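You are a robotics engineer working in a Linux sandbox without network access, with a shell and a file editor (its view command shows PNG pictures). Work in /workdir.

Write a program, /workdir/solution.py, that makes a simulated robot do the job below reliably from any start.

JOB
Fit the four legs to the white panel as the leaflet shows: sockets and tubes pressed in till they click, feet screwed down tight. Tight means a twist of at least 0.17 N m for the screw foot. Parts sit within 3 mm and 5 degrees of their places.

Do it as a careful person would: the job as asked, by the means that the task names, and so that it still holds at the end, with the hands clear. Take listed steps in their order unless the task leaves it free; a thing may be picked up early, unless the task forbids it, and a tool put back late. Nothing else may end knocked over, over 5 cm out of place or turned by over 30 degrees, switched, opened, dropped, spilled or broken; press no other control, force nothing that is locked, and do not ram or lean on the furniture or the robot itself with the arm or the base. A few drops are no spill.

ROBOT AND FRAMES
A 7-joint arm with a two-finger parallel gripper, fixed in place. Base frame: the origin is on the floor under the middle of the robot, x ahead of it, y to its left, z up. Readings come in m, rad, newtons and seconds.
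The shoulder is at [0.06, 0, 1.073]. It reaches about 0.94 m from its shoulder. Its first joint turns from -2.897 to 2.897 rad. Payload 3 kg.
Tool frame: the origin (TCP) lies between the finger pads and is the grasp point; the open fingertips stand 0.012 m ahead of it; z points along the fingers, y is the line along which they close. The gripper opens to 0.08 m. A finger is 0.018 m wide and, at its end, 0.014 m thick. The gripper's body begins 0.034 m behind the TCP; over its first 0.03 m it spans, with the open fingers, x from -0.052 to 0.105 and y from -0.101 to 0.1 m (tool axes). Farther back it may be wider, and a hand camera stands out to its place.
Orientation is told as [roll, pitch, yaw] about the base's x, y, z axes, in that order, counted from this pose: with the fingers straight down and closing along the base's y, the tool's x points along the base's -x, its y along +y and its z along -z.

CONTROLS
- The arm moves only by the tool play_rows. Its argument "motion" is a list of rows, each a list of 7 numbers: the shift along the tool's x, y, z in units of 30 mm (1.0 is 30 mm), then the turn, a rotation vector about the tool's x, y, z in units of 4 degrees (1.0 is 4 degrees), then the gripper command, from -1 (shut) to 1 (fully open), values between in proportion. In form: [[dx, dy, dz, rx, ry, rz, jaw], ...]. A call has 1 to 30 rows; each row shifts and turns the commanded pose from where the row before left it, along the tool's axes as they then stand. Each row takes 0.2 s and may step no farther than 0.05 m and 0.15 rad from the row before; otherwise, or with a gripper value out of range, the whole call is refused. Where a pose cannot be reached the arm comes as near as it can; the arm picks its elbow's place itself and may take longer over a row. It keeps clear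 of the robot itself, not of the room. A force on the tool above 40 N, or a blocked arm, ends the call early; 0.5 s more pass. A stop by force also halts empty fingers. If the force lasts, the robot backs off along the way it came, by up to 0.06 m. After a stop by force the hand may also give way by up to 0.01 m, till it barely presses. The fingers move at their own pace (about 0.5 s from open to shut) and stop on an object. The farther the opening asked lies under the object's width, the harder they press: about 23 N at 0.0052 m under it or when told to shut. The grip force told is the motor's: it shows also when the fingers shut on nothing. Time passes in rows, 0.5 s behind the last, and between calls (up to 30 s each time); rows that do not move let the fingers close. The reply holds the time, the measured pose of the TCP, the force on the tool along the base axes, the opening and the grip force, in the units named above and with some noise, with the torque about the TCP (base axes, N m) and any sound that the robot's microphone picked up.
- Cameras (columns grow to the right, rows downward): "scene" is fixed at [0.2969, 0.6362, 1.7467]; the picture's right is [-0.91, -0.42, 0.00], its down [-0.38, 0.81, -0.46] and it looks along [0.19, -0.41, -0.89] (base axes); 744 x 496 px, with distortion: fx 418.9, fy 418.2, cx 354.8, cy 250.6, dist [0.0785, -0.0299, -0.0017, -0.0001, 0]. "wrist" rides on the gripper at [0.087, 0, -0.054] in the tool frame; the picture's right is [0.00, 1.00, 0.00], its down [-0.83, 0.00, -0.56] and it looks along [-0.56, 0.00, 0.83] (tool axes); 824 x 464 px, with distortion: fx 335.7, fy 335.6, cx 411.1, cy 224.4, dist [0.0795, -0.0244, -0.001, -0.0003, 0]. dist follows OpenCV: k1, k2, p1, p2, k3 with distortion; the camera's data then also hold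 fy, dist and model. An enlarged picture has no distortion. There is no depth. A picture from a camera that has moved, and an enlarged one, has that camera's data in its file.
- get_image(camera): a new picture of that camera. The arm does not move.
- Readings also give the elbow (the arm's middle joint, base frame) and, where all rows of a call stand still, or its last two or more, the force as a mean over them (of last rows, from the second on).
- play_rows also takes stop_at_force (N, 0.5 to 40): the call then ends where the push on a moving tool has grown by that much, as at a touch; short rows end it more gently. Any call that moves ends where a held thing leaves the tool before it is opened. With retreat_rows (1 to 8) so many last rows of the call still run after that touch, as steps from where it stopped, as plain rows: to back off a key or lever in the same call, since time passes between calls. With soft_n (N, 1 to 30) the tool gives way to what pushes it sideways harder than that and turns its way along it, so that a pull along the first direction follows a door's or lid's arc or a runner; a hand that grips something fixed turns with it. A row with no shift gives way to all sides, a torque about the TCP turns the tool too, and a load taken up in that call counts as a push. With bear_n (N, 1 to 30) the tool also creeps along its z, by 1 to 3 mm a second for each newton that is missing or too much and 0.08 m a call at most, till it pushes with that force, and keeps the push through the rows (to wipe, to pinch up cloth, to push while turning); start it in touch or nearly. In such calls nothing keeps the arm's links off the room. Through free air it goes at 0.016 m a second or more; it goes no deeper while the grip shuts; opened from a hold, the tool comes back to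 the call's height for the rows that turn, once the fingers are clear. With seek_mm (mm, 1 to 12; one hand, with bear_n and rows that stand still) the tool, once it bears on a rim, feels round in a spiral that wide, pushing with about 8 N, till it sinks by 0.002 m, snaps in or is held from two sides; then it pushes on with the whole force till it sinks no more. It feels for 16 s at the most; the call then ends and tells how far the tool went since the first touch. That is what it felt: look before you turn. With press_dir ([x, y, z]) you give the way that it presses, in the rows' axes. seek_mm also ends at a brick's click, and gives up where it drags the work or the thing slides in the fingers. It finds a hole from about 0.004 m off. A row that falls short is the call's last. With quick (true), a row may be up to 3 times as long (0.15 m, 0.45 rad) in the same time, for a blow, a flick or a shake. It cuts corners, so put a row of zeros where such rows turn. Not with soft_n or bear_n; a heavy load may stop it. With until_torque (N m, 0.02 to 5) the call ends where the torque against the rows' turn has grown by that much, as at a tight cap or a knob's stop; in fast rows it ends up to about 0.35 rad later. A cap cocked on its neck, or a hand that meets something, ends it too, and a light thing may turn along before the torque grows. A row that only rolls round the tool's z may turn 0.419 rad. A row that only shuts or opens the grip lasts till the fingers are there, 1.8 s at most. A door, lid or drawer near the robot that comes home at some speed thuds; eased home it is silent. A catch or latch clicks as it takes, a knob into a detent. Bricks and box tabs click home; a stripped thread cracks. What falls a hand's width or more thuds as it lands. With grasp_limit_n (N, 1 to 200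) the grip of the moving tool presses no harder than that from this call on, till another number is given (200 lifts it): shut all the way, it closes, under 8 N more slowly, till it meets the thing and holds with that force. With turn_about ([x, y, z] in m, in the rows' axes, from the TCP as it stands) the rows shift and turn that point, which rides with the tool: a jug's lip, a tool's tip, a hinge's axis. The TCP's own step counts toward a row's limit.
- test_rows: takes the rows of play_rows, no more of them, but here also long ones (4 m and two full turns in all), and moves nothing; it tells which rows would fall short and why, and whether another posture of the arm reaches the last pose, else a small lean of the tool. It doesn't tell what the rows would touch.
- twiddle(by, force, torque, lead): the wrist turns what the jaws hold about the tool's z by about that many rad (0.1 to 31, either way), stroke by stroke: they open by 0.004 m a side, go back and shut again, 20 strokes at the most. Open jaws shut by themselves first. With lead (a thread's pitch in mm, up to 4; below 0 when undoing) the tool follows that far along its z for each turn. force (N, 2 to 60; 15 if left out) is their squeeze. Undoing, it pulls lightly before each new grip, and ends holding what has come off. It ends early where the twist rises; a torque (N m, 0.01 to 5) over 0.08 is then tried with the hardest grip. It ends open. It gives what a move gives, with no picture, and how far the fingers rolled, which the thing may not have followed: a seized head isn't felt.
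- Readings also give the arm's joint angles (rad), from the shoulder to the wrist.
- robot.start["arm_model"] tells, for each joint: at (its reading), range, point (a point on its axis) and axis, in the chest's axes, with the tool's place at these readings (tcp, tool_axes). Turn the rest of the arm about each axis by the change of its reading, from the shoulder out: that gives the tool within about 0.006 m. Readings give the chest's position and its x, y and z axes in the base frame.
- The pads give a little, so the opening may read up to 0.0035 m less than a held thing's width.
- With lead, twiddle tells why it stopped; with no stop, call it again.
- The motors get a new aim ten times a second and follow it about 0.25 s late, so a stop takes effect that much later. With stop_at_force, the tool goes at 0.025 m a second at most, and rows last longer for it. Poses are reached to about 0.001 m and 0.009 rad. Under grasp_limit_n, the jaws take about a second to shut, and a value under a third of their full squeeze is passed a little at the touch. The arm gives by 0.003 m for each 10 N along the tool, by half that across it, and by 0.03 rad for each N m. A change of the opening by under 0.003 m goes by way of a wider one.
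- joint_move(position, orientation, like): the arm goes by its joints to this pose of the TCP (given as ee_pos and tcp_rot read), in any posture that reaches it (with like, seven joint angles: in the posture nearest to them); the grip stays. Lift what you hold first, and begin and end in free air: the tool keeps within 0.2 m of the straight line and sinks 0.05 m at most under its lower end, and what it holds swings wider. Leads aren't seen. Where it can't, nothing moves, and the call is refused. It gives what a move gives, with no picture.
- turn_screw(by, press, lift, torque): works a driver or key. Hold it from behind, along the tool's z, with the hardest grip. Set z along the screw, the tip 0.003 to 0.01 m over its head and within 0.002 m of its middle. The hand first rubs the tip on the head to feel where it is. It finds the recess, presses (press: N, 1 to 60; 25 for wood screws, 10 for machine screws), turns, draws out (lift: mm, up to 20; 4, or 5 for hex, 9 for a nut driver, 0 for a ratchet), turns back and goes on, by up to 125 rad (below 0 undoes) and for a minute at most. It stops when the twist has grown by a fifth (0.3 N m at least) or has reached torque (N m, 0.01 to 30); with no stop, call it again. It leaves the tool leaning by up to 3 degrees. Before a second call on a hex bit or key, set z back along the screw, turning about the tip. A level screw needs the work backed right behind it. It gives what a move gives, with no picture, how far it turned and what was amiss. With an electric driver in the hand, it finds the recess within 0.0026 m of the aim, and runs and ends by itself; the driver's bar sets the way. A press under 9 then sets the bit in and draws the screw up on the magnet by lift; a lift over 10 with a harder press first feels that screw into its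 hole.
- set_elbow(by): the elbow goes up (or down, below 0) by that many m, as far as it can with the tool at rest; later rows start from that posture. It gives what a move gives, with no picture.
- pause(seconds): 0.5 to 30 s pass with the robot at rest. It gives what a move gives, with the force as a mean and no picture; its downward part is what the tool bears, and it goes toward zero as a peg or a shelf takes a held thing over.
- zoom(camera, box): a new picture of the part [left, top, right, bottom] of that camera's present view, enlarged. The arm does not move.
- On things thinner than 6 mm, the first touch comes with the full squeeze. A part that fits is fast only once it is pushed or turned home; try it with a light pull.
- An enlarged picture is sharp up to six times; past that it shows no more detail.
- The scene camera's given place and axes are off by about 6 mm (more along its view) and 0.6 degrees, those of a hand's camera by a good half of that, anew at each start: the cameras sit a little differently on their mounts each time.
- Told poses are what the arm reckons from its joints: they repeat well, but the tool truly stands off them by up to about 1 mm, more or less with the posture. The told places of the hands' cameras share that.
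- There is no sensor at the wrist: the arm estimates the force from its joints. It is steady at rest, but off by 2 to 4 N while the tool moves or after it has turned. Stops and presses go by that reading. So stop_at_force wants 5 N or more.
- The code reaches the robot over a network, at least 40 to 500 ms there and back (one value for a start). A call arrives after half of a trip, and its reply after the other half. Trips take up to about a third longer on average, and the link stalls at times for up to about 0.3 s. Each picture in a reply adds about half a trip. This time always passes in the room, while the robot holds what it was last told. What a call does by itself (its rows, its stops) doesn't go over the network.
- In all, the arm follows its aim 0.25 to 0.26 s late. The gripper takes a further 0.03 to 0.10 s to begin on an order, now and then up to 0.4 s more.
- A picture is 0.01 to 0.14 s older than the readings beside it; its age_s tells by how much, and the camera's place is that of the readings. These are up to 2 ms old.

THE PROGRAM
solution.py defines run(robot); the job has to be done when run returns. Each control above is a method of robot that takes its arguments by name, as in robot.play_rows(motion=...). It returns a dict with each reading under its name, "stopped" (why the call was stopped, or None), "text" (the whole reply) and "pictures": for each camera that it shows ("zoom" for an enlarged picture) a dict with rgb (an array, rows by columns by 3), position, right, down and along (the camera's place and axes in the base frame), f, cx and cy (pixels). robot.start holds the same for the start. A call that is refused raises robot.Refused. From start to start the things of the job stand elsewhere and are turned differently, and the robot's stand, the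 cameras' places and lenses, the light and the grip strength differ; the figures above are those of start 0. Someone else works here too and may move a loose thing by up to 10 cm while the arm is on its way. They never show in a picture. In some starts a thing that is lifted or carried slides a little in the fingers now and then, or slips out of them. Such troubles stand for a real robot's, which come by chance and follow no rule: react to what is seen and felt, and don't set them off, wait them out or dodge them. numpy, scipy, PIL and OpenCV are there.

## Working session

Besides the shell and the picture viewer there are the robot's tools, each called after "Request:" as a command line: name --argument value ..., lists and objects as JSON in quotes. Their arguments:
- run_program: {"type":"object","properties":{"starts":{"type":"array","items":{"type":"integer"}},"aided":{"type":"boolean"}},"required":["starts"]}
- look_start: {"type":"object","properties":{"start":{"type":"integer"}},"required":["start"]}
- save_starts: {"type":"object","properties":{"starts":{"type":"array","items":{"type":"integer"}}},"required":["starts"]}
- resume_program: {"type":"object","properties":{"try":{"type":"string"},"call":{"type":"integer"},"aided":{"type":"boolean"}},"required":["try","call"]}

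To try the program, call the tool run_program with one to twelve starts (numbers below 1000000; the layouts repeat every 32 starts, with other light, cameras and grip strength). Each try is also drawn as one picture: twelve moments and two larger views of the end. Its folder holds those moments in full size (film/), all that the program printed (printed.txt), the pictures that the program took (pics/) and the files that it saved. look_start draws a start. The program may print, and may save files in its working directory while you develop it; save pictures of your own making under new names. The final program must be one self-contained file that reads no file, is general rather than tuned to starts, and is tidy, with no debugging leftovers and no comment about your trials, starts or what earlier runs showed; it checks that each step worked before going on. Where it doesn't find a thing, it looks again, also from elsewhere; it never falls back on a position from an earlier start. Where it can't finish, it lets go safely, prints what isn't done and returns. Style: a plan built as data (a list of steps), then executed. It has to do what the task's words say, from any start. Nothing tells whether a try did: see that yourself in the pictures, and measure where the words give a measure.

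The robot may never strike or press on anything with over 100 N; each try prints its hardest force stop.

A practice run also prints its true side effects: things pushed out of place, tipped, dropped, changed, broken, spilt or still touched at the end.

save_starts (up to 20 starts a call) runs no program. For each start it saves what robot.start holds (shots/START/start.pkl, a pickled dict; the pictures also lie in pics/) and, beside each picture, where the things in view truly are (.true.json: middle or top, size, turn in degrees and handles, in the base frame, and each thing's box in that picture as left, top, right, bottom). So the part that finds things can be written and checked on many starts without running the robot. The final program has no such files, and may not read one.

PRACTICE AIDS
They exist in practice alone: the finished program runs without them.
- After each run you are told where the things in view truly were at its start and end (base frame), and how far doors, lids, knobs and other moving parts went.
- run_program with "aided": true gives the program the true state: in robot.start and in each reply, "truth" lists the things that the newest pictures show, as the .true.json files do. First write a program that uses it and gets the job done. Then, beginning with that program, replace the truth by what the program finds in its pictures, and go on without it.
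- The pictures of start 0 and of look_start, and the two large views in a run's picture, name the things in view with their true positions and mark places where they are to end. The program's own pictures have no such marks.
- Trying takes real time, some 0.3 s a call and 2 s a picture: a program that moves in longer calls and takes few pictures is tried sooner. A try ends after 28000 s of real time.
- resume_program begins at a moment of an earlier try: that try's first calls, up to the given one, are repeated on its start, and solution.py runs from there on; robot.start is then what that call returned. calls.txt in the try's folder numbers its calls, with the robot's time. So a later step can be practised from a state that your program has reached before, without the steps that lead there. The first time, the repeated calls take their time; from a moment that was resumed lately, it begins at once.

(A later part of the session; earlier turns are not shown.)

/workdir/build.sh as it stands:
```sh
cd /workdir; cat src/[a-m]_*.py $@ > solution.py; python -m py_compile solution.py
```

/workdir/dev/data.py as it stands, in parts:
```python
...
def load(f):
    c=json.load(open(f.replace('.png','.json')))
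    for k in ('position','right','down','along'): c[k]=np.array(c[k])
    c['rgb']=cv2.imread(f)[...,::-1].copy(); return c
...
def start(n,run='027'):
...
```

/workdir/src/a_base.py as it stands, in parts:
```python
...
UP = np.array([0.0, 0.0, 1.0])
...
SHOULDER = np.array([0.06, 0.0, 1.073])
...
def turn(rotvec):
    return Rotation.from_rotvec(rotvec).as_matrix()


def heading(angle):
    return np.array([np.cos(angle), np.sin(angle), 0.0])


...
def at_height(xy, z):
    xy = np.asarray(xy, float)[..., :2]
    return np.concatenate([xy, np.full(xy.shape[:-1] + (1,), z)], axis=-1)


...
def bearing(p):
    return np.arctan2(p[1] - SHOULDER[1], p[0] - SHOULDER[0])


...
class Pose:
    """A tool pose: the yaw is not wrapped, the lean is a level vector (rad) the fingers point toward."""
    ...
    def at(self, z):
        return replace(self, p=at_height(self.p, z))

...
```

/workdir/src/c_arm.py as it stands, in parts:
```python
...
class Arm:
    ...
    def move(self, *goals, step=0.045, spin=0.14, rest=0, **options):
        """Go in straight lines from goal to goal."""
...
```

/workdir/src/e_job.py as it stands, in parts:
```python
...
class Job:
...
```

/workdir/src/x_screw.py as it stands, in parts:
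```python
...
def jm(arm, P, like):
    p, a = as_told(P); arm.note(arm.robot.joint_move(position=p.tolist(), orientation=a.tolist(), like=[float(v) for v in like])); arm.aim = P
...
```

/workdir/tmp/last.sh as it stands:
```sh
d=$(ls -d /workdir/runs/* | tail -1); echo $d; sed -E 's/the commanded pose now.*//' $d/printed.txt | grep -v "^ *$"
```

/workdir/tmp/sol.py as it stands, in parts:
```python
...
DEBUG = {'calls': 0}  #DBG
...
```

```bash
cd /workdir && cat >> src/x_screw.py <<'EOF'
def chain(model, q):
    axes, shift, points = np.eye(3), SHOULDER * UP, []
    for point, axis, angle in zip(np.array(model["point"]), np.array(model["axis"]), q - model["at"]):
        points.append(axes @ point + shift)
        axes = axes @ turn(angle * axis)
        shift = points[-1] - axes @ point
    return axes @ model["tcp"] + shift, axes @ np.transpose(model["tool_axes"]), points[3]
def posture(arm, pose, z):
    def misses(q):
        p, axes, elbow = chain(arm.model, q)
        return np.r_[p - pose.p, (axes - pose.axes).ravel(), elbow[2] - z]
    b = bearing(pose.p)
    return least_squares(misses, [b + 1.1, 1.3, -1.4, 1.8, 1.3, 1.3, b - 0.6 - pose.yaw]).x
EOF
cat > tmp/e.py <<'EOF'
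def run(robot):
    job = Job(robot); DEBUG['job'] = job; arm = job.arm; arm.model = robot.start['arm_model']
    first = True
    for r, b in ((0.62, 0.28), (0.62, -0.25), (0.70, -0.25), (0.74, -0.25), (0.54, 0), (0.46, 0), (0.38, 0.3), (0.30, -0.4)):
        P = Pose(at_height(SHOULDER + r * heading(b), 0.868), b)
        if first: arm.move(arm.aim.at(1.0), P.at(1.0), P.at(0.97)); jm(arm, P.at(0.97), posture(arm, P.at(0.97), 1.2)); first = False
        P = replace(P, yaw=b + posture(arm, P, 1.14)[6] + 3.25)
        arm.move(replace(P, yaw=arm.aim.yaw - bearing(arm.aim.p) + b + 0.5))
        out = []
        for z in (1.10, 1.14):
            jm(arm, P, posture(arm, P, z)); z0 = arm.reply['elbow'][2]; p0 = arm.p
            arm.move(Pose(P.p - 0.0027 * UP, P.yaw - 4.75), spin=0.24, soft_n=30)
            out += [round(z0, 3), round(arm.reply['elbow'][2], 3), ((arm.p - p0)[:2] * 1e4).round().astype(int)]
        d0, d1 = out[1] - out[0], out[4] - out[3]
        print(r, b, *out, 'eq %.3f' % (out[0] + d0 * (out[3] - out[0]) / (d0 - d1)), 'yaw0 %.2f' % (P.yaw - b), arm.reply['joint angles'])
    print(' ' * 3000)
EOF
bash build.sh src/x_screw.py tmp/e.py; python - <<'EOF'
import json,glob,numpy as np
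for s in range(32):
    T={}
    for f in glob.glob(f'/workdir/shots/{s}/**/*.true.json',recursive=True):
        d=json.load(open(f)); d=d if isinstance(d,list) else d.get('things',d)
        for t in d: T[t['name']]=t
    p=T['bottom panel']; c=np.array(p['centre'][:2]); y=np.radians(p['yaw']+90); R=np.array([[np.cos(y),-np.sin(y)],[np.sin(y),np.cos(y)]])
    L=c+np.array([[1,1],[1,-1],[-1,-1],[-1,1]])*[.08,.128]@R.T-[.06,0]
    print(s,c,np.hypot(*L.T).round(2),np.arctan2(L[:,1],L[:,0]).round(2))
EOF
```

```text
Traceback (most recent call last):
  File "<stdin>", line 7, in <module>
KeyError: 'bottom panel'
```

Request:
run_program --starts '[1]' --aided true

```text
start 1: the program ran to its end; ended at 207 s after 42 calls; force stops 0; side effects: none; picture: runs/064_start1/film.png
truly, at the start (base frame, m): leg socket middle [0.498, 0.498, 0.758], turned -14.0 degrees; leg tube middle [0.65, -0.367, 0.784], turned 4.0 degrees; screw foot middle [0.633, -0.475, 0.756], turned 21.0 degrees; leg socket middle [0.716, 0.484, 0.758], turned 97.0 degrees; leg tube middle [0.728, -0.341, 0.784], turned -26.0 degrees; screw foot middle [0.531, -0.194, 0.756], turned 174.0 degrees; leg socket middle [0.697, 0.349, 0.758], turned 83.0 degrees; leg tube middle [0.815, -0.154, 0.784], turned -96.0 degrees; screw foot middle [0.454, -0.366, 0.756], turned -66.0 degrees; leg socket middle [0.475, 0.362, 0.758], turned 152.0 degrees; leg tube middle [0.641, -0.26, 0.784], turned -145.0 degrees; screw foot middle [0.44, -0.189, 0.756], turned -14.0 degrees
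truly, at the end (base frame, m): leg tube middle [0.65, -0.367, 0.784], turned 4.0 degrees; screw foot middle [0.633, -0.475, 0.756], turned 21.0 degrees; leg socket middle [0.716, 0.484, 0.758], turned 97.0 degrees; leg tube middle [0.728, -0.341, 0.784], turned -26.0 degrees; screw foot middle [0.531, -0.194, 0.756], turned 174.0 degrees; leg socket middle [0.697, 0.349, 0.758], turned 83.0 degrees; leg tube middle [0.815, -0.154, 0.784], turned -96.0 degrees; screw foot middle [0.454, -0.366, 0.756], turned -66.0 degrees; leg tube middle [0.641, -0.26, 0.784], turned -145.0 degrees; screw foot middle [0.44, -0.189, 0.756], turned -14.0 degrees; bottom panel middle [0.596, 0.05, 0.749], turned -90.0 degrees
```

```bash
cd /workdir && bash tmp/last.sh | cut -c1-300
```

```text
/workdir/runs/064_start1
0.62 0.28 1.123 1.138 [5 0] 1.163 1.151 [0 2] eq 1.145 yaw0 2.55 [1.379, 1.272, -1.381, 1.854, 1.326, 1.311, 1.513]
0.62 -0.25 1.124 1.138 [-7 -4] 1.164 1.151 [1 3] eq 1.145 yaw0 2.55 [0.85, 1.274, -1.382, 1.854, 1.33, 1.312, 1.508]
0.7 -0.25 1.119 1.128 [-7 -2] 1.156 1.141 [-1  8] eq 1.133 yaw0 2.69 [0.607, 1.283, -1.29, 1.496, 1.253, 1.325, 1.511]
0.74 -0.25 1.116 1.121 [-10  -8] 1.153 1.135 [ 3 -1] eq 1.124 yaw0 2.79 [0.454, 1.281, -1.206, 1.271, 1.171, 1.325, 1.499]
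0.54 0 1.124 1.143 [-2 -8] 1.167 1.157 [ 3 -1] eq 1.152 yaw0 2.45 [1.307, 1.269, -1.447, 2.145, 1.375, 1.311, 1.513]
0.46 0 1.125 1.146 [3 1] 1.166 1.16 [ 1 -8] eq 1.157 yaw0 2.38 [1.517, 1.276, -1.504, 2.412, 1.414, 1.311, 1.511]
0.38 0.3 1.123 1.145 [ 6 -3] 1.161 1.158 [2 4] eq 1.156 yaw0 2.34 [2.039, 1.297, -1.557, 2.662, 1.452, 1.321, 1.508]
0.3 -0.4 1.12 1.137 [ 8 -3] 1.159 1.153 [1 1] eq 1.149 yaw0 2.35 [1.602, 1.325, -1.607, 2.908, 1.478, 1.34, 1.508]
```

```bash
cd /workdir && grep -E "turned|==" runs/028_start1/printed.txt | sed -E 's/the commanded pose now.*//' | cut -c1-170 | tail -32; sed -n 1,48p runs/028_start1/printed.txt | cut -c1-200
```

```text
421.3   turned 4.2 [ -0.6 0. 111.2] [ 3.7 10.3 -4.7] [-0.16, 0.86, -0.24] 0.0486 ['pop'] None
465.3   turned 8.4 [ -0.1 0.2 109. ] [ 0. 10.7 -5.8] [-0.35, 0.59, -0.22] 0.0486 ['pop'] None
509.3   turned 12.6 [ 0. 0.6 107.4] [-1.2 9.9 -5.9] [-0.08, 0.48, -0.17] 0.0484 ['pop'] None
533.9 == screw down foot 1
579.0   turned 13.52 [ -0.3 0. 106.3] [ 0.7 4. -1.7] [-0.03, 0.09, 0.27] 0.0486 [] stopped in row 8: the torque grew by the amount asked; the commanded pose is now the me
581.3 == put on foot 4
614.6 == screw down foot 4
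639.4   turned 4.2 [ 0.1 0.1 110.9] [ 0.3 10.4 -5.3] [-0.54, 0.82, -0.14] 0.0473 ['pop'] None
684.9   turned 8.4 [ 0.5 0.4 109.2] [-1.4 6.1 -3.6] [-0.18, 0.47, -0.09] 0.0473 [] None
706.8   turned 12.6 [ 0.6 -0.1 105.6] [0.8 3.4 1.8] [-0.29, 0.57, -0.06] 0.0475 ['pop'] None
750.5   turned 16.8 [ 0.3 -0.2 104.5] [ 3.8 3.9 -4.1] [-0.08, 0.93, -0.17] 0.0475 ['pop'] None
791.3   turned 18.97 [ -0. 0.5 104.5] [-0.2 4.8 -4.4] [-0.12, -0.01, -0.13] 0.0473 ['pop'] stopped in row 17: the torque grew by the amount asked; the commanded pose is n
826.3   turned 19.04 [ -0.8 0.2 104.1] [ 1.4 0.6 -0.1] [0.06, 0.13, -0.13] 0.048 [] stopped in row 2: the torque grew by the amount asked; the commanded pose is now the m
828.3 == put on foot 2
858.8 == screw down foot 2
876.7   turned 4.2 [ -0.5 -0. 110.7] [-1.6 8.2 -0.8] [-0.62, 0.76, -0.18] 0.0486 ['pop'] None
918.8   turned 8.4 [ -0.1 0.4 109.3] [-0.8 6.3 -6. ] [-0.2, 0.92, -0.34] 0.0484 ['pop'] None
961.2   turned 12.6 [ -0.4 0.3 106.7] [ 1.1 8.8 -3.6] [-0.5, 0.86, -0.24] 0.0486 ['pop'] None
1003.4   turned 16.8 [ -0.6 0.4 104.6] [-0.1 7.5 -3.3] [-0.49, 0.79, -0.23] 0.0486 ['pop'] None
1043.2   turned 18.89 [ -0.4 0.5 105.4] [ 1.5 5.9 -2.4] [-0.25, 0.42, -0.06] 0.0484 ['pop'] stopped in row 16: the torque grew by the amount asked; the commanded pose is 
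1069.1 == screw down foot 2
1108.3   turned 18.97 [ -0.3 0.2 104.4] [ 0.7 0.9 -5.8] [-0.18, 0.02, -0.09] 0.0482 [] stopped in row 2: the torque grew by the amount asked; the commanded pose is now th
1110.6 == put on foot 3
1137.4 == screw down foot 3
1157.2   turned 4.2 [ -0.3 0.8 110.9] [ 2.1 7. -1.7] [-0.36, 0.84, -0.34] 0.0475 ['pop'] None
1199.8   turned 8.4 [ -0.2 0.4 109.1] [ 2. 11.1 -2. ] [-0.58, 0.81, -0.29] 0.0473 ['pop'] None
1242.7   turned 12.6 [ -0.3 0.8 107. ] [-0.7 11.1 -2.2] [-0.45, 0.7, -0.21] 0.0473 ['pop'] None
1286.3   turned 16.8 [ -0.1 0.3 104.5] [-0.2 10.9 -5.4] [-0.38, 0.68, -0.22] 0.0473 ['pop'] None
1326.5   turned 18.89 [ -0.1 0.1 105.5] [ 1.4 8.6 -3.7] [-0.25, 0.07, 0.01] 0.0473 ['pop'] stopped in row 16: the torque grew by the amount asked; the commanded pose is n
1352.8 == screw down foot 3
1391.8   turned 18.95 [ 0.1 0.1 104.4] [ 1.9 5.4 -6.4] [0.0, -0.15, -0.19] 0.0484 [] stopped in row 2: the torque grew by the amount asked; the commanded pose is now the 
1393.9 == take the hand away
0.0 == find the panel and the parts
37.7 calibrated [-0.0004 0.0017 -0.0047 -0.0033 -0.0018 0.0014] [0.596 0.05 0.001] 0.2307
37.7 stock [0.864 0.114 0.74 ] [('foot', 0.44, -0.189, 0.78), ('socket', 0.716, 0.485, 0.75), ('socket', 0.475, 0.362, 0.75), ('socket', 0.497, 0.499, 0.71), ('foot', 0.454, -0.366, 0.71), ('socket', 
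37.7 == press in socket 2
37.7 pick socket [0.475 0.362 0.74 ] yaw 1.097 lean [0. 0. 0.] cost 0.03032 stretch 0.4727
49.2   seen [0.718 0.361 0. ] -0.4685 0.888
52.5   seen [0.582 0.288 0. ] 0.2511 0.8916
63.9   holes [[ 0.3556 0.4088 0.1836 0.1455] [-0.1301 -0.2924 -0.2408 -0.1098]]
63.9   in hand [ 1. -0.2 28.6] [ 0.214 -0.159 -0.706] [ 0.03 0.724 -0.084] 0.6577
66.7   over [-0.4 -0.1 8.3] yaw 1.573 [-0.004 0.011 0. ]
70.6   in [-0.2 0.8 -9.4] left 0.0006002 ['snap']
73.7 == press in socket 3
73.7 pick socket [0.497 0.499 0.74 ] yaw 1.33 lean [0. 0. 0.] cost 0.03835 stretch 0.5831
81.5   seen [0.875 0.922 0. ] 0.06599 0.9516
84.8   seen [0.467 0.288 0. ] 0.3698 0.8061
97.0   holes [[ 0.0174 -0.0391 -0.0354 -0.0426] [-0.272 -0.3728 -0.2856 -0.157 ]]
97.0   in hand [-0.1 -0.3 28.9] [-0.099 -0.329 -0.522] [ 0.022 0.025 -0.035] 0.9643
99.8   over [-0.6 0.1 7.9] yaw -0.006088 [-0.002 0.003 0. ]
103.5   in [ 0.5 0.3 -9.8] left 0.0002193 ['snap']
106.4 == press in socket 1
106.4 pick socket [0.697 0.349 0.74 ] yaw -0.1176 lean [ 0. -0. 0.] cost 0.04949 stretch 0.645
111.9   seen [1.8 0.2 0. ] -0.02604 0.9274
115.3   seen [ 0.48 -0.03 0. ] -0.05555 0.9639
128.9   holes [[ 0.5674 0.4971 0.131 0.214 ] [-0.5193 -0.8671 -0.7752 -0.4415]]
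128.9   in hand [ 0.7 0.5 27.9] [ 0.645 0.526 -1.128] [-0.014 0.111 -0.034] 0.7727
131.6   over [-0.3 0.2 8.2] yaw 3.143 [0.002 0. 0. ]
135.3   in [-0.6 -0. -8.9] left 0.001131 ['snap']
138.2 == press in socket 4
138.2 pick socket [0.716 0.485 0.74 ] yaw 0.39 lean [0.185 0.076 0. ] cost 0.6993 stretch 0.699
145.8   seen [ 1.3 -0.1 0. ] -0.1052 0.8824
149.1   seen [0.982 0.403 0. ] 0.005684 0.9879
159.8   holes [[-0.186 -0.2921 -0.2685 -0.1564] [ 0.1412 0.0011 0.1128 0.2994]]
159.8   in hand [ 7. -0.4 28.6] [ 0.627 -0.383 -0.816] [-0.066 0.663 -0.364] 0.7043
162.5   over [-0.2 0.2 8.4] yaw 0.2589 [0.201 0.055 0. ]
166.5   in [ 0.5 0.2 -9.7] left 0.0002645 ['snap']
169.3 == press in tube 1
169.3 pick tube [ 0.65 -0.367 0.74 ] yaw -0.5236 lean [ 0. -0. 0.] cost 0.002652 stretch 0.608
176.0   seen [ 0.372 -0.049 0. ] 0 0.7938
179.2   seen [ 0.5 -0.059 0. ] 0 0.8099
191.7   in hand [-1.4 0.1 86.8] [-1.3 0.1 0.7] [-0.088 -0.392 -0. ] 0.9714
194.4   over [ 0.6 -0. 34.1] yaw -1.178 [-0.002 0.006 0. ]
198.4   in [-0.3 -0.5 10.1] left 0.00511 []
208.9   press -1 [-0.2 0.4 1.3] [-0.16 0.09 -0.46] []
210.2   press 0 [-0.085 0.541 0.4 ] [-0.24 0.35 -0.42] []
211.6   press 1 [0.015 0.641 0.1 ] [-0.47 0.43 1.07] []
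212.9   press 2 [-0.185 0.341 -0.9 ] [-1.1 0.6 1.4] ['snap']
214.4 == press in tube 4
214.4 pick tube [ 0.728 -0.341 0.74 ] yaw -0.5236 lean [ 0. -0. 0.] cost 0.004106 stretch 0.663
```

```bash
cd /workdir; ls; cat build.sh; wc -l src/*; cat src/a_base.py src/b_see.py
```

```text
__pycache__
build.sh
dev
pics
runs
shots
solution.py
src
start0
tmp
cd /workdir; cat src/[a-m]_*.py $@ > solution.py; python -m py_compile solution.py
  203 src/a_base.py
  241 src/b_see.py
   85 src/c_arm.py
   82 src/d_room.py
  410 src/e_job.py
    4 src/f_debug.py
   40 src/x_collect.py
   92 src/x_screw.py
 1157 total
"""Fit four legs (socket, tube, screw foot) to the cabinet's bottom panel."""
import itertools
from dataclasses import dataclass, field, replace

import cv2
import numpy as np
from scipy.ndimage import map_coordinates
from scipy.optimize import least_squares
from scipy.spatial.transform import Rotation

# ------------------------------------------------------------------ geometry

UP = np.array([0.0, 0.0, 1.0])
FINGERS_DOWN = np.diag([-1.0, 1.0, -1.0])
SHOULDER = np.array([0.06, 0.0, 1.073])
TABLE_Z = 0.74
PANEL_Z = TABLE_Z + 0.018
PANEL_HALF = np.array([0.13, 0.18])
SQUARE = np.array([[1, 1], [1, -1], [-1, -1], [-1, 1]])
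LEG_PLACES = SQUARE * [0.080, 0.128]
PEGS = SQUARE * 0.016


class Failure(Exception):
    """A step did not work."""


def turn(rotvec):
    return Rotation.from_rotvec(rotvec).as_matrix()


def heading(angle):
    return np.array([np.cos(angle), np.sin(angle), 0.0])


def wrap(angle, period=2 * np.pi):
    return (angle + period / 2) % period - period / 2


def at_height(xy, z):
    xy = np.asarray(xy, float)[..., :2]
    return np.concatenate([xy, np.full(xy.shape[:-1] + (1,), z)], axis=-1)


def apart(a, b):
    """Level distance."""
    return np.linalg.norm(np.asarray(a)[..., :2] - np.asarray(b)[..., :2], axis=-1)


def bearing(p):
    return np.arctan2(p[1] - SHOULDER[1], p[0] - SHOULDER[0])


@dataclass
class Pose:
    """A tool pose: the yaw is not wrapped, the lean is a level vector (rad) the fingers point toward."""
    p: np.ndarray
    yaw: float
    lean: np.ndarray = field(default_factory=lambda: np.zeros(3))

    @property
    def axes(self):
        return turn(np.cross(self.lean, UP)) @ turn(self.yaw * UP) @ FINGERS_DOWN

    def shifted(self, by):
        return replace(self, p=self.p + by)

    def at(self, z):
        return replace(self, p=at_height(self.p, z))

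    def toward(self, other, share):
        return Pose(self.p + share * (other.p - self.p), self.yaw + share * (other.yaw - self.yaw),
                    self.lean + share * (other.lean - self.lean))


def pose_from(p, axes, yaw_near):
    level = at_height(axes[:, 2], 0)
    lean = level / max(np.linalg.norm(level), 1e-9) * np.arctan2(np.linalg.norm(level), -axes[2, 2])
    spin = turn(np.cross(lean, UP)).T @ axes @ FINGERS_DOWN
    return Pose(np.array(p, float), yaw_near + wrap(np.arctan2(spin[1, 0], spin[0, 0]) - yaw_near), lean)


def stretch(pose):
    """How far the wrist must be from the shoulder; the straight arm gives 0.719 m."""
    along = pose.axes[:, 2]
    d = pose.p - 0.207 * along - SHOULDER
    return np.hypot(np.linalg.norm(np.cross(d, along)) - 0.088, d @ along)


# ------------------------------------------------------------------ pictures

class View:
    """A picture with its camera; mount corrects the told place and axes (shift, rotation vector)."""

    def __init__(self, picture, mount=np.zeros(6)):
        self.picture = picture
        self.rgb = np.asarray(picture["rgb"], np.float32)
        self.size = np.array(self.rgb.shape[1::-1])
        self.focal = np.array([picture["f"], picture.get("fy") or picture["f"]])
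        self.centre = np.array([picture["cx"], picture["cy"]])
        self.dist = np.zeros(5) if picture.get("dist") is None else np.array(picture["dist"], float)
        self.set_mount(mount)

    def set_mount(self, mount):
        told = np.stack([self.picture[k] for k in ("right", "down", "along")], axis=1)
        self.eye = self.picture["position"] + told @ mount[:3]
        self.axes = told @ turn(mount[3:])

    def depth(self, points):
        return (points - self.eye) @ self.axes[:, 2]

    def project(self, points):
        local = (points - self.eye) @ self.axes
        z = np.maximum(local[..., 2], 1e-3)
        x, y = local[..., 0] / z, local[..., 1] / z
        k1, k2, p1, p2, k3 = self.dist
        r2 = np.minimum(x * x + y * y, 2.5)
        gain = 1 + r2 * (k1 + r2 * (k2 + r2 * k3))
        return self.centre + self.focal * np.stack([x * gain + 2 * p1 * x * y + p2 * (r2 + 2 * x * x),
                                                    y * gain + p1 * (r2 + 2 * y * y) + 2 * p2 * x * y], axis=-1)

    def on_plane(self, pixels, z):
        flat = (np.asarray(pixels, float).reshape(-1, 1, 2) - self.centre) / self.focal
        flat = cv2.undistortPointsIter(flat, np.eye(3), self.dist, None, None, (3, 30, 1e-9))
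        rays = at_height(flat[:, 0], 1) @ self.axes.T
        return self.eye + rays * ((z - self.eye[2]) / np.minimum(rays[:, 2], -1e-3))[:, None]

    def shows(self, pixels, margin=0):
        return np.all((pixels >= margin) & (pixels <= self.size - 1 - margin), axis=-1)


def dark_spots(view):
    """Pixel centres of the dark round spots on a bright ground that are as large as a peg hole."""
    grey = view.rgb.mean(axis=2)
    span = int(0.018 * view.focal[0] / (view.eye[2] - PANEL_Z)) | 1
    ground = cv2.morphologyEx(cv2.GaussianBlur(grey, (0, 0), 1), cv2.MORPH_CLOSE, np.ones((span, span), np.uint8))
    dark = 1 - grey / np.maximum(ground, 1)
    _, _, stats, middles = cv2.connectedComponentsWithStats(((dark > 0.42) & (ground > 45)).astype(np.uint8))
    spots = []
    for (x, y, w, h, area), middle in zip(stats[1:], middles[1:]):
        if area < 5 or not view.shows(np.array([[x, y], [x + w, y + h]]), 3).all():
            continue
        a, b, c = view.on_plane(middle + np.array([[0, 0], [1, 0], [0, 1]]), PANEL_Z)
        if 0.4 < area * abs(np.cross(b - a, c - a)[2]) / (np.pi * 0.004 ** 2) < 1.8 and area > 0.45 * w * h:
            weight = np.clip(dark[y - 2:y + h + 2, x - 2:x + w + 2] - 0.15, 0, 0.45)
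            rows, columns = np.mgrid[y - 2:y + h + 2, x - 2:x + w + 2]
            spots.append(np.array([(weight * columns).sum(), (weight * rows).sum()]) / weight.sum())
    return np.array(spots).reshape(-1, 2)


def panel_points(panel, local):
    """Points given in the plane of the panel (x, y, yaw), in the base frame."""
    return at_height(local, 0) @ turn(panel[2] * UP).T + at_height(panel, PANEL_Z)


ALL_HOLES = (LEG_PLACES[:, None] + PEGS).reshape(-1, 2)


def find_panel(views):
    """The panel (x, y, yaw) from the pattern of its holes, or None."""
    model = ALL_HOLES @ [1, 1j]
    pairs = np.array([(a, b) for a, b in itertools.permutations(model, 2) if abs(a - b) > 0.28 and a.imag > 0])
    best, most = None, 9
    for view in views:
        spots = dark_spots(view)
        if len(spots) <= most:
            continue
        seen = view.on_plane(spots, PANEL_Z)[:, :2] @ [1, 1j]
        for a, b in itertools.permutations(seen, 2):
            factors = (b - a) / (pairs[:, 1] - pairs[:, 0])
            for k in np.flatnonzero(abs(abs(factors) - 1) < 0.04):
                middle = a - factors[k] * pairs[k, 0]
                hits = (abs((middle + factors[k] * model)[:, None] - seen).min(axis=1) < 0.004).sum()
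                if hits > most:
                    best, most = np.array([middle.real, middle.imag, np.angle(factors[k])]), hits
    if best is not None:
        best[2] = bearing(best) + wrap(best[2] - bearing(best), np.pi)
    return best


def calibrate(views, panel):
    """Fit the hand camera's mount and the panel's pose to the holes in several views."""
    spots = [dark_spots(view) for view in views]
    x = np.r_[np.zeros(6), panel]

    def misses(x, matches):
        holes = panel_points(x[6:], ALL_HOLES)
        for view in views:
            view.set_mount(x[:6])
        return np.concatenate([(view.project(holes[k]) - pixels).ravel() for view, k, pixels in matches])

    for reach in (0.013, 0.003):
        matches = []
        for view, pixels in zip(views, spots):
            if len(pixels):
                view.set_mount(x[:6])
                gaps = apart(panel_points(x[6:], ALL_HOLES)[:, None], view.on_plane(pixels, PANEL_Z))
                k = np.flatnonzero(gaps.min(axis=1) < reach)
                matches.append((view, k, pixels[gaps.argmin(axis=1)[k]]))
        if sum(len(k) >= 4 for _, k, _ in matches) < 4:
            raise Failure("too few of the panel's holes were seen")
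        x = least_squares(misses, x, args=(matches,), loss="soft_l1", f_scale=0.3, x_scale=0.001).x
    return x[:6], x[6:], np.median(abs(misses(x, matches)))


# ------------------------------------------------------------------ the parts

def circle(radius, count=32, middle=(0, 0)):
    angles = (np.arange(count) + 0.5) * 2 * np.pi / count
    return np.asarray(middle) + radius * np.stack([np.cos(angles), np.sin(angles)], axis=1)


def prism(outline, low, high):
    return np.concatenate([at_height(outline, low), at_height(outline, high)])


def disc(radius, z):
    return at_height(np.concatenate([circle(radius, 12), circle(radius / 2, 4)]), z)


@dataclass(eq=False)
class Kind:
    """A shape, standing upright on its origin."""
    name: str
    solids: list            # corners of the convex pieces
    within: np.ndarray      # points that are seen on it from anywhere above
    around: np.ndarray      # points that are mostly seen beside it
    shade: tuple            # least and most brightness, against the bench beside it


PLATE = circle(0.007) + 0.020 * np.sign(circle(1))
SOCKET = Kind("socket", [prism(PLATE, 0.010, 0.014), prism(circle(0.0205), 0.014, 0.036)]
              + [prism(circle(0.00375, 8, peg), 0, 0.010) for peg in PEGS],
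              np.concatenate([disc(0.024, 0.014), disc(0.017, 0.036)]), at_height(circle(0.041, 20), 0.014), (0, 0.95))
TUBE = Kind("tube", [prism(circle(0.016), 0, 0.068), prism(circle(0.0205), 0.068, 0.072),
                     prism(circle(0.0135), 0.072, 0.088)],
            np.concatenate([disc(0.017, 0.072), disc(0.010, 0.088)]), at_height(circle(0.027, 20), 0.072), (0, 0.95))
FOOT = Kind("foot", [prism(circle(0.0205), 0, 0.019), prism(circle(0.024), 0.019, 0.032)],
            disc(0.0205, 0.032), at_height(circle(0.031, 20), 0.028), (0.9, 2.0))
SHEET = np.array([[-0.0965, -0.21, 0], [-0.0965, 0.21, 0], [0.04, 0.21, 0.265], [0.04, -0.21, 0.265]])
LEAFLET = Kind("leaflet", [SHEET], np.linspace([-0.088, -0.2, 0.016], [-0.088, 0.2, 0.016], 21),
               np.concatenate([np.linspace([-0.106, -0.2, 0], [-0.106, 0.2, 0], 11),
                               [[x, y, 0] for x in (-0.093, -0.085) for y in (-0.225, 0.225)]]), (0, np.inf))


@dataclass(eq=False)
class Thing:
    kind: Kind
    p: np.ndarray
    axes: np.ndarray = field(default_factory=lambda: np.eye(3))

    def place(self, local):
        return local @ self.axes.T + self.p

    @property
    def yaw(self):
        return np.arctan2(self.axes[1, 0], self.axes[0, 0])


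# ------------------------------------------------------------------ finding things

FINGER_HULLS = [np.array([[x, y, z] for x in (-half, half) for y, z in side]) for half, side in (
    (0.0105, [(-0.001, 0.0135), (0.015, 0.0135), (0.017, -0.011), (-0.001, -0.011)]),
    (0.012, [(0.005, -0.008), (0.017, -0.006), (0.028, -0.03), (0.028, -0.05), (0.006, -0.05)]))]


def warmth(rgb):
    return np.log((rgb[..., 0] + 4) / (rgb[..., 2] + 4))


def bench_colour(views, panel):
    """The bench's colour, taken all round the panel."""
    ring = circle(1, 200)
    ring = at_height(panel_points(panel, ring / abs(ring).max(axis=1)[:, None] * (PANEL_HALF + 0.04)), TABLE_Z)
    colours = np.concatenate([sample(view.rgb, pixels[view.shows(pixels)])
                              for view in views for pixels in [view.project(ring)]])
    return np.median(colours[warmth(colours) > np.percentile(warmth(colours), 80) - 0.12], axis=0)


def sample(image, pixels):
    where = [pixels[..., 1], pixels[..., 0]]
    if image.ndim == 2:
        return map_coordinates(image, where, order=1, mode="nearest")
    return np.stack([sample(image[..., k], pixels) for k in range(3)], axis=-1)


def prepare(view, bench, hand, width):
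    """Mark what is not wood (plain), how bright it is against the bench, and what the fingers leave free."""
    view.smooth = cv2.GaussianBlur(view.rgb, (0, 0), 1.0)
    view.plain = np.clip((warmth(bench) - warmth(view.smooth) - 0.05) / 0.13, 0, 1)
    view.light = (view.smooth[..., 2] + 4) / (bench[2] + 4)
    view.free = np.ones(view.plain.shape, np.float32)
    for corners, side in itertools.product(FINGER_HULLS, (1, -1)):
        pixels = view.project((corners + [0, width / 2, 0]) * [1, side, 1] @ hand.axes.T + hand.p)
        cv2.fillConvexPoly(view.free, cv2.convexHull(pixels.astype(np.int32)), 0)
    return view


def visible(view, pixels):
    return view.shows(pixels, 1) & (sample(view.free, pixels) > 0.99)


def likeness(kind, places, views):
    """For each place: how much it looks as if an upright part of that kind stood there, 0 to 1."""
    total, count = np.zeros(len(places)), np.zeros(len(places))
    for view in views:
        inner, outer = (view.project(places[:, None] + points) for points in (kind.within, kind.around))
        shown = visible(view, inner).all(axis=1)
        inner, outer = inner[shown], outer[shown]
        wood = (1 - sample(view.plain, outer)) * visible(view, outer)
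        shade = sample(view.light, inner).mean(axis=1) * wood.sum(axis=1) / (
            (sample(view.light, outer) * wood).sum(axis=1) + 1e-6)
        suits = np.where((shade > kind.shade[0]) & (shade < kind.shade[1]), 1, 0.3)
        total[shown] += sample(view.plain, inner).mean(axis=1) ** 3 * np.sqrt(wood.mean(axis=1)) * suits
        count[shown] += 1
    return total / (count + 0.2)


def outline(thing, view, spacing):
    """Points of the thing (in its own frame) on its outline in the view, with outward normals in the picture."""
    hulls = []
    for corners in thing.kind.solids:
        pixels = view.project(thing.place(corners)).astype(np.float32)
        order = cv2.convexHull(pixels, returnPoints=False)[:, 0]
        hulls.append((corners[order], pixels[order]))
    points, normals = [], []
    for corners, pixels in hulls:
        sides = np.roll(pixels, -1, axis=0) - pixels
        lengths = np.linalg.norm(sides, axis=1) + 1e-9
        along = np.interp(np.arange(0, lengths.sum() - 0.01, spacing), np.r_[0, lengths.cumsum()],
                          np.arange(len(sides) + 1))
        k, share = along.astype(int), (along % 1)[:, None]
        keep = [all(other is pixels or cv2.pointPolygonTest(other, (float(u), float(v)), True) < -1.5
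                    for _, other in hulls) for u, v in pixels[k] + share * sides[k]]
        points.append((corners[k] + share * (np.roll(corners, -1, axis=0)[k] - corners[k]))[keep])
        normals.append((sides[k][:, ::-1] * [1, -1] / lengths[k, None])[keep])
    return np.concatenate(points), np.concatenate(normals)


def edges(thing, view, reach):
    """Seek the outline's edges up to reach (m) off: the points, normals, found pixels and how many were sought."""
    scale = view.focal[0] / max(view.depth(thing.place(thing.kind.within.mean(axis=0))), 0.04)
    points, normals = outline(thing, view, max(3.0, 0.001 * scale))
    pixels = view.project(thing.place(points))
    shown = visible(view, pixels + 4 * normals) & visible(view, pixels - 4 * normals)
    points, normals, pixels = points[shown], normals[shown], pixels[shown]
    span = int(max(2, reach * scale)) + 4
    steps = np.arange(-span, span + 1)
    line = pixels[:, None] + steps[:, None] * normals[:, None]
    plain, light, free = sample(view.plain, line), sample(view.light, line), visible(view, line)
    colour = sample(view.smooth, line)
    brighter = np.clip(np.log(light[:, 6:] / light[:, :-6]) / 0.15 - 1, 0, 1) * (light[:, 6:] > 0.75)
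    sure = plain[:, :-6] * np.maximum(1 - plain[:, 6:], brighter) * free[:, 6:] * free[:, :-6]
    slope = np.linalg.norm(colour[:, 4:-2] - colour[:, 2:-4], axis=2)
    best = 1 + (slope * (sure > 0.4) / (1 + (steps[3:-3] / span) ** 2))[:, 1:-1].argmax(axis=1)
    before, peak, after = (slope[np.arange(len(best)), best + k] for k in (-1, 0, 1))
    found = (sure[np.arange(len(best)), best] > 0.4) & (peak >= before) & (peak > after)
    offset = steps[3:-3][best] + 0.5 * (after - before) / np.maximum(2 * peak - before - after, 1e-6)
    return points[found], normals[found], (pixels + offset[:, None] * normals)[found], len(points)


ON_BENCH = np.diag([0.02, 0.02, 0, 0, 0, 1.0])[[0, 1, 5]]


def fit(thing, views, freedom=ON_BENCH, reaches=(0.006, 0.003, 0.0015), pivot=None):
    """Move the thing till its outline lies on the edges in the views.

    Each row of freedom is a likely motion: a shift and a rotation vector about the pivot.
    Returns the moved thing and the share of its outline that the views bear out.
    """
    pivot = thing.p if pivot is None else pivot

    def moved(x):
        motion = x @ freedom
        spin = turn(motion[3:])
        return Thing(thing.kind, pivot + spin @ (thing.p - pivot) + motion[:3], spin @ thing.axes)

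    def misses(x, found):
        trial = moved(x)
        return np.concatenate([((view.project(trial.place(points)) - pixels) * normals).sum(axis=1)
                               for view, (points, normals, pixels, _) in zip(views, found)] + [x])

    x = np.zeros(len(freedom))
    for reach in reaches:
        found = [edges(moved(x), view, reach) for view in views]
        x = least_squares(misses, x, args=(found,), loss="cauchy", f_scale=reach / 0.0015, max_nfev=20).x
    close = (abs(misses(x, found)[:-len(x)]) < 2).sum()
    return moved(x), close / max(sum(sought for *_, sought in found), 30)


def fit_standing(kind, place, views):
    if kind is not SOCKET:
        return fit(Thing(kind, place), views, ON_BENCH[:2])
    return max((fit(Thing(kind, place, turn(yaw * UP)), views) for yaw in np.radians([0, 30, 60])),
               key=lambda result: result[1])


def grid(middle, half, pitch):
    axes = [np.arange(-h, h + pitch / 2, pitch) for h in np.broadcast_to(half, 2)]
    return np.stack(np.meshgrid(*axes), axis=-1).reshape(-1, 2) + np.asarray(middle)[:2]


def find_standing(views, places):
    """The upright parts at the given places on the bench, the surest first."""
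    found = []
    for kind in (SOCKET, TUBE, FOOT):
        left = at_height(places, TABLE_Z)
        for view in views:
            pixels = view.project(left + kind.within.mean(axis=0))
            left = left[~visible(view, pixels) | (sample(view.plain, pixels) > 0.3)]
        scores = likeness(kind, left, views)
        for _ in range(8):
            if len(scores) == 0 or scores.max() < 0.35:
                break
            place, score = left[scores.argmax()], scores.max()
            scores[apart(left, place) < 0.04] = 0
            part, support = fit_standing(kind, place, [v for v in views if v.shows(v.project(place))])
            if support > 0.4:
                found.append((score * support, part))
    parts = []
    for score, part in sorted(found, key=lambda entry: -entry[0]):
        part.score = score  #DBG
        if all(apart(part.p, other.p) > 0.038 for other in parts):
            parts.append(part)
    return parts


def find_leaflet(views, panel):
    """The leaflet that stands beyond the panel, or None."""
    places = at_height(panel_points(panel, grid([0.35, 0], [0.12, 0.26], 0.012)), TABLE_Z)
    best, most = None, 0.3
    for yaw in panel[2] + np.radians(np.arange(-24, 25, 3)):
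        axes = turn(yaw * UP)
        total, count = np.zeros((2, len(places), len(LEAFLET.within) + len(LEAFLET.around)))
        for view in views:
            pixels = view.project(places[:, None] + np.concatenate([LEAFLET.within, LEAFLET.around]) @ axes.T)
            shown = visible(view, pixels)
            total += sample(view.plain, pixels) * shown
            count += shown
        inner, outer = np.split((total + 0.05) / (count + 0.1), [len(LEAFLET.within)], axis=1)
        scores = inner.mean(axis=1) ** 2 * (1 - outer.mean(axis=1))
        if scores.max() > most:
            best, most = Thing(LEAFLET, places[scores.argmax()], axes), scores.max()
    return best and fit(best, views, reaches=(0.012, 0.006, 0.003))[0]
```

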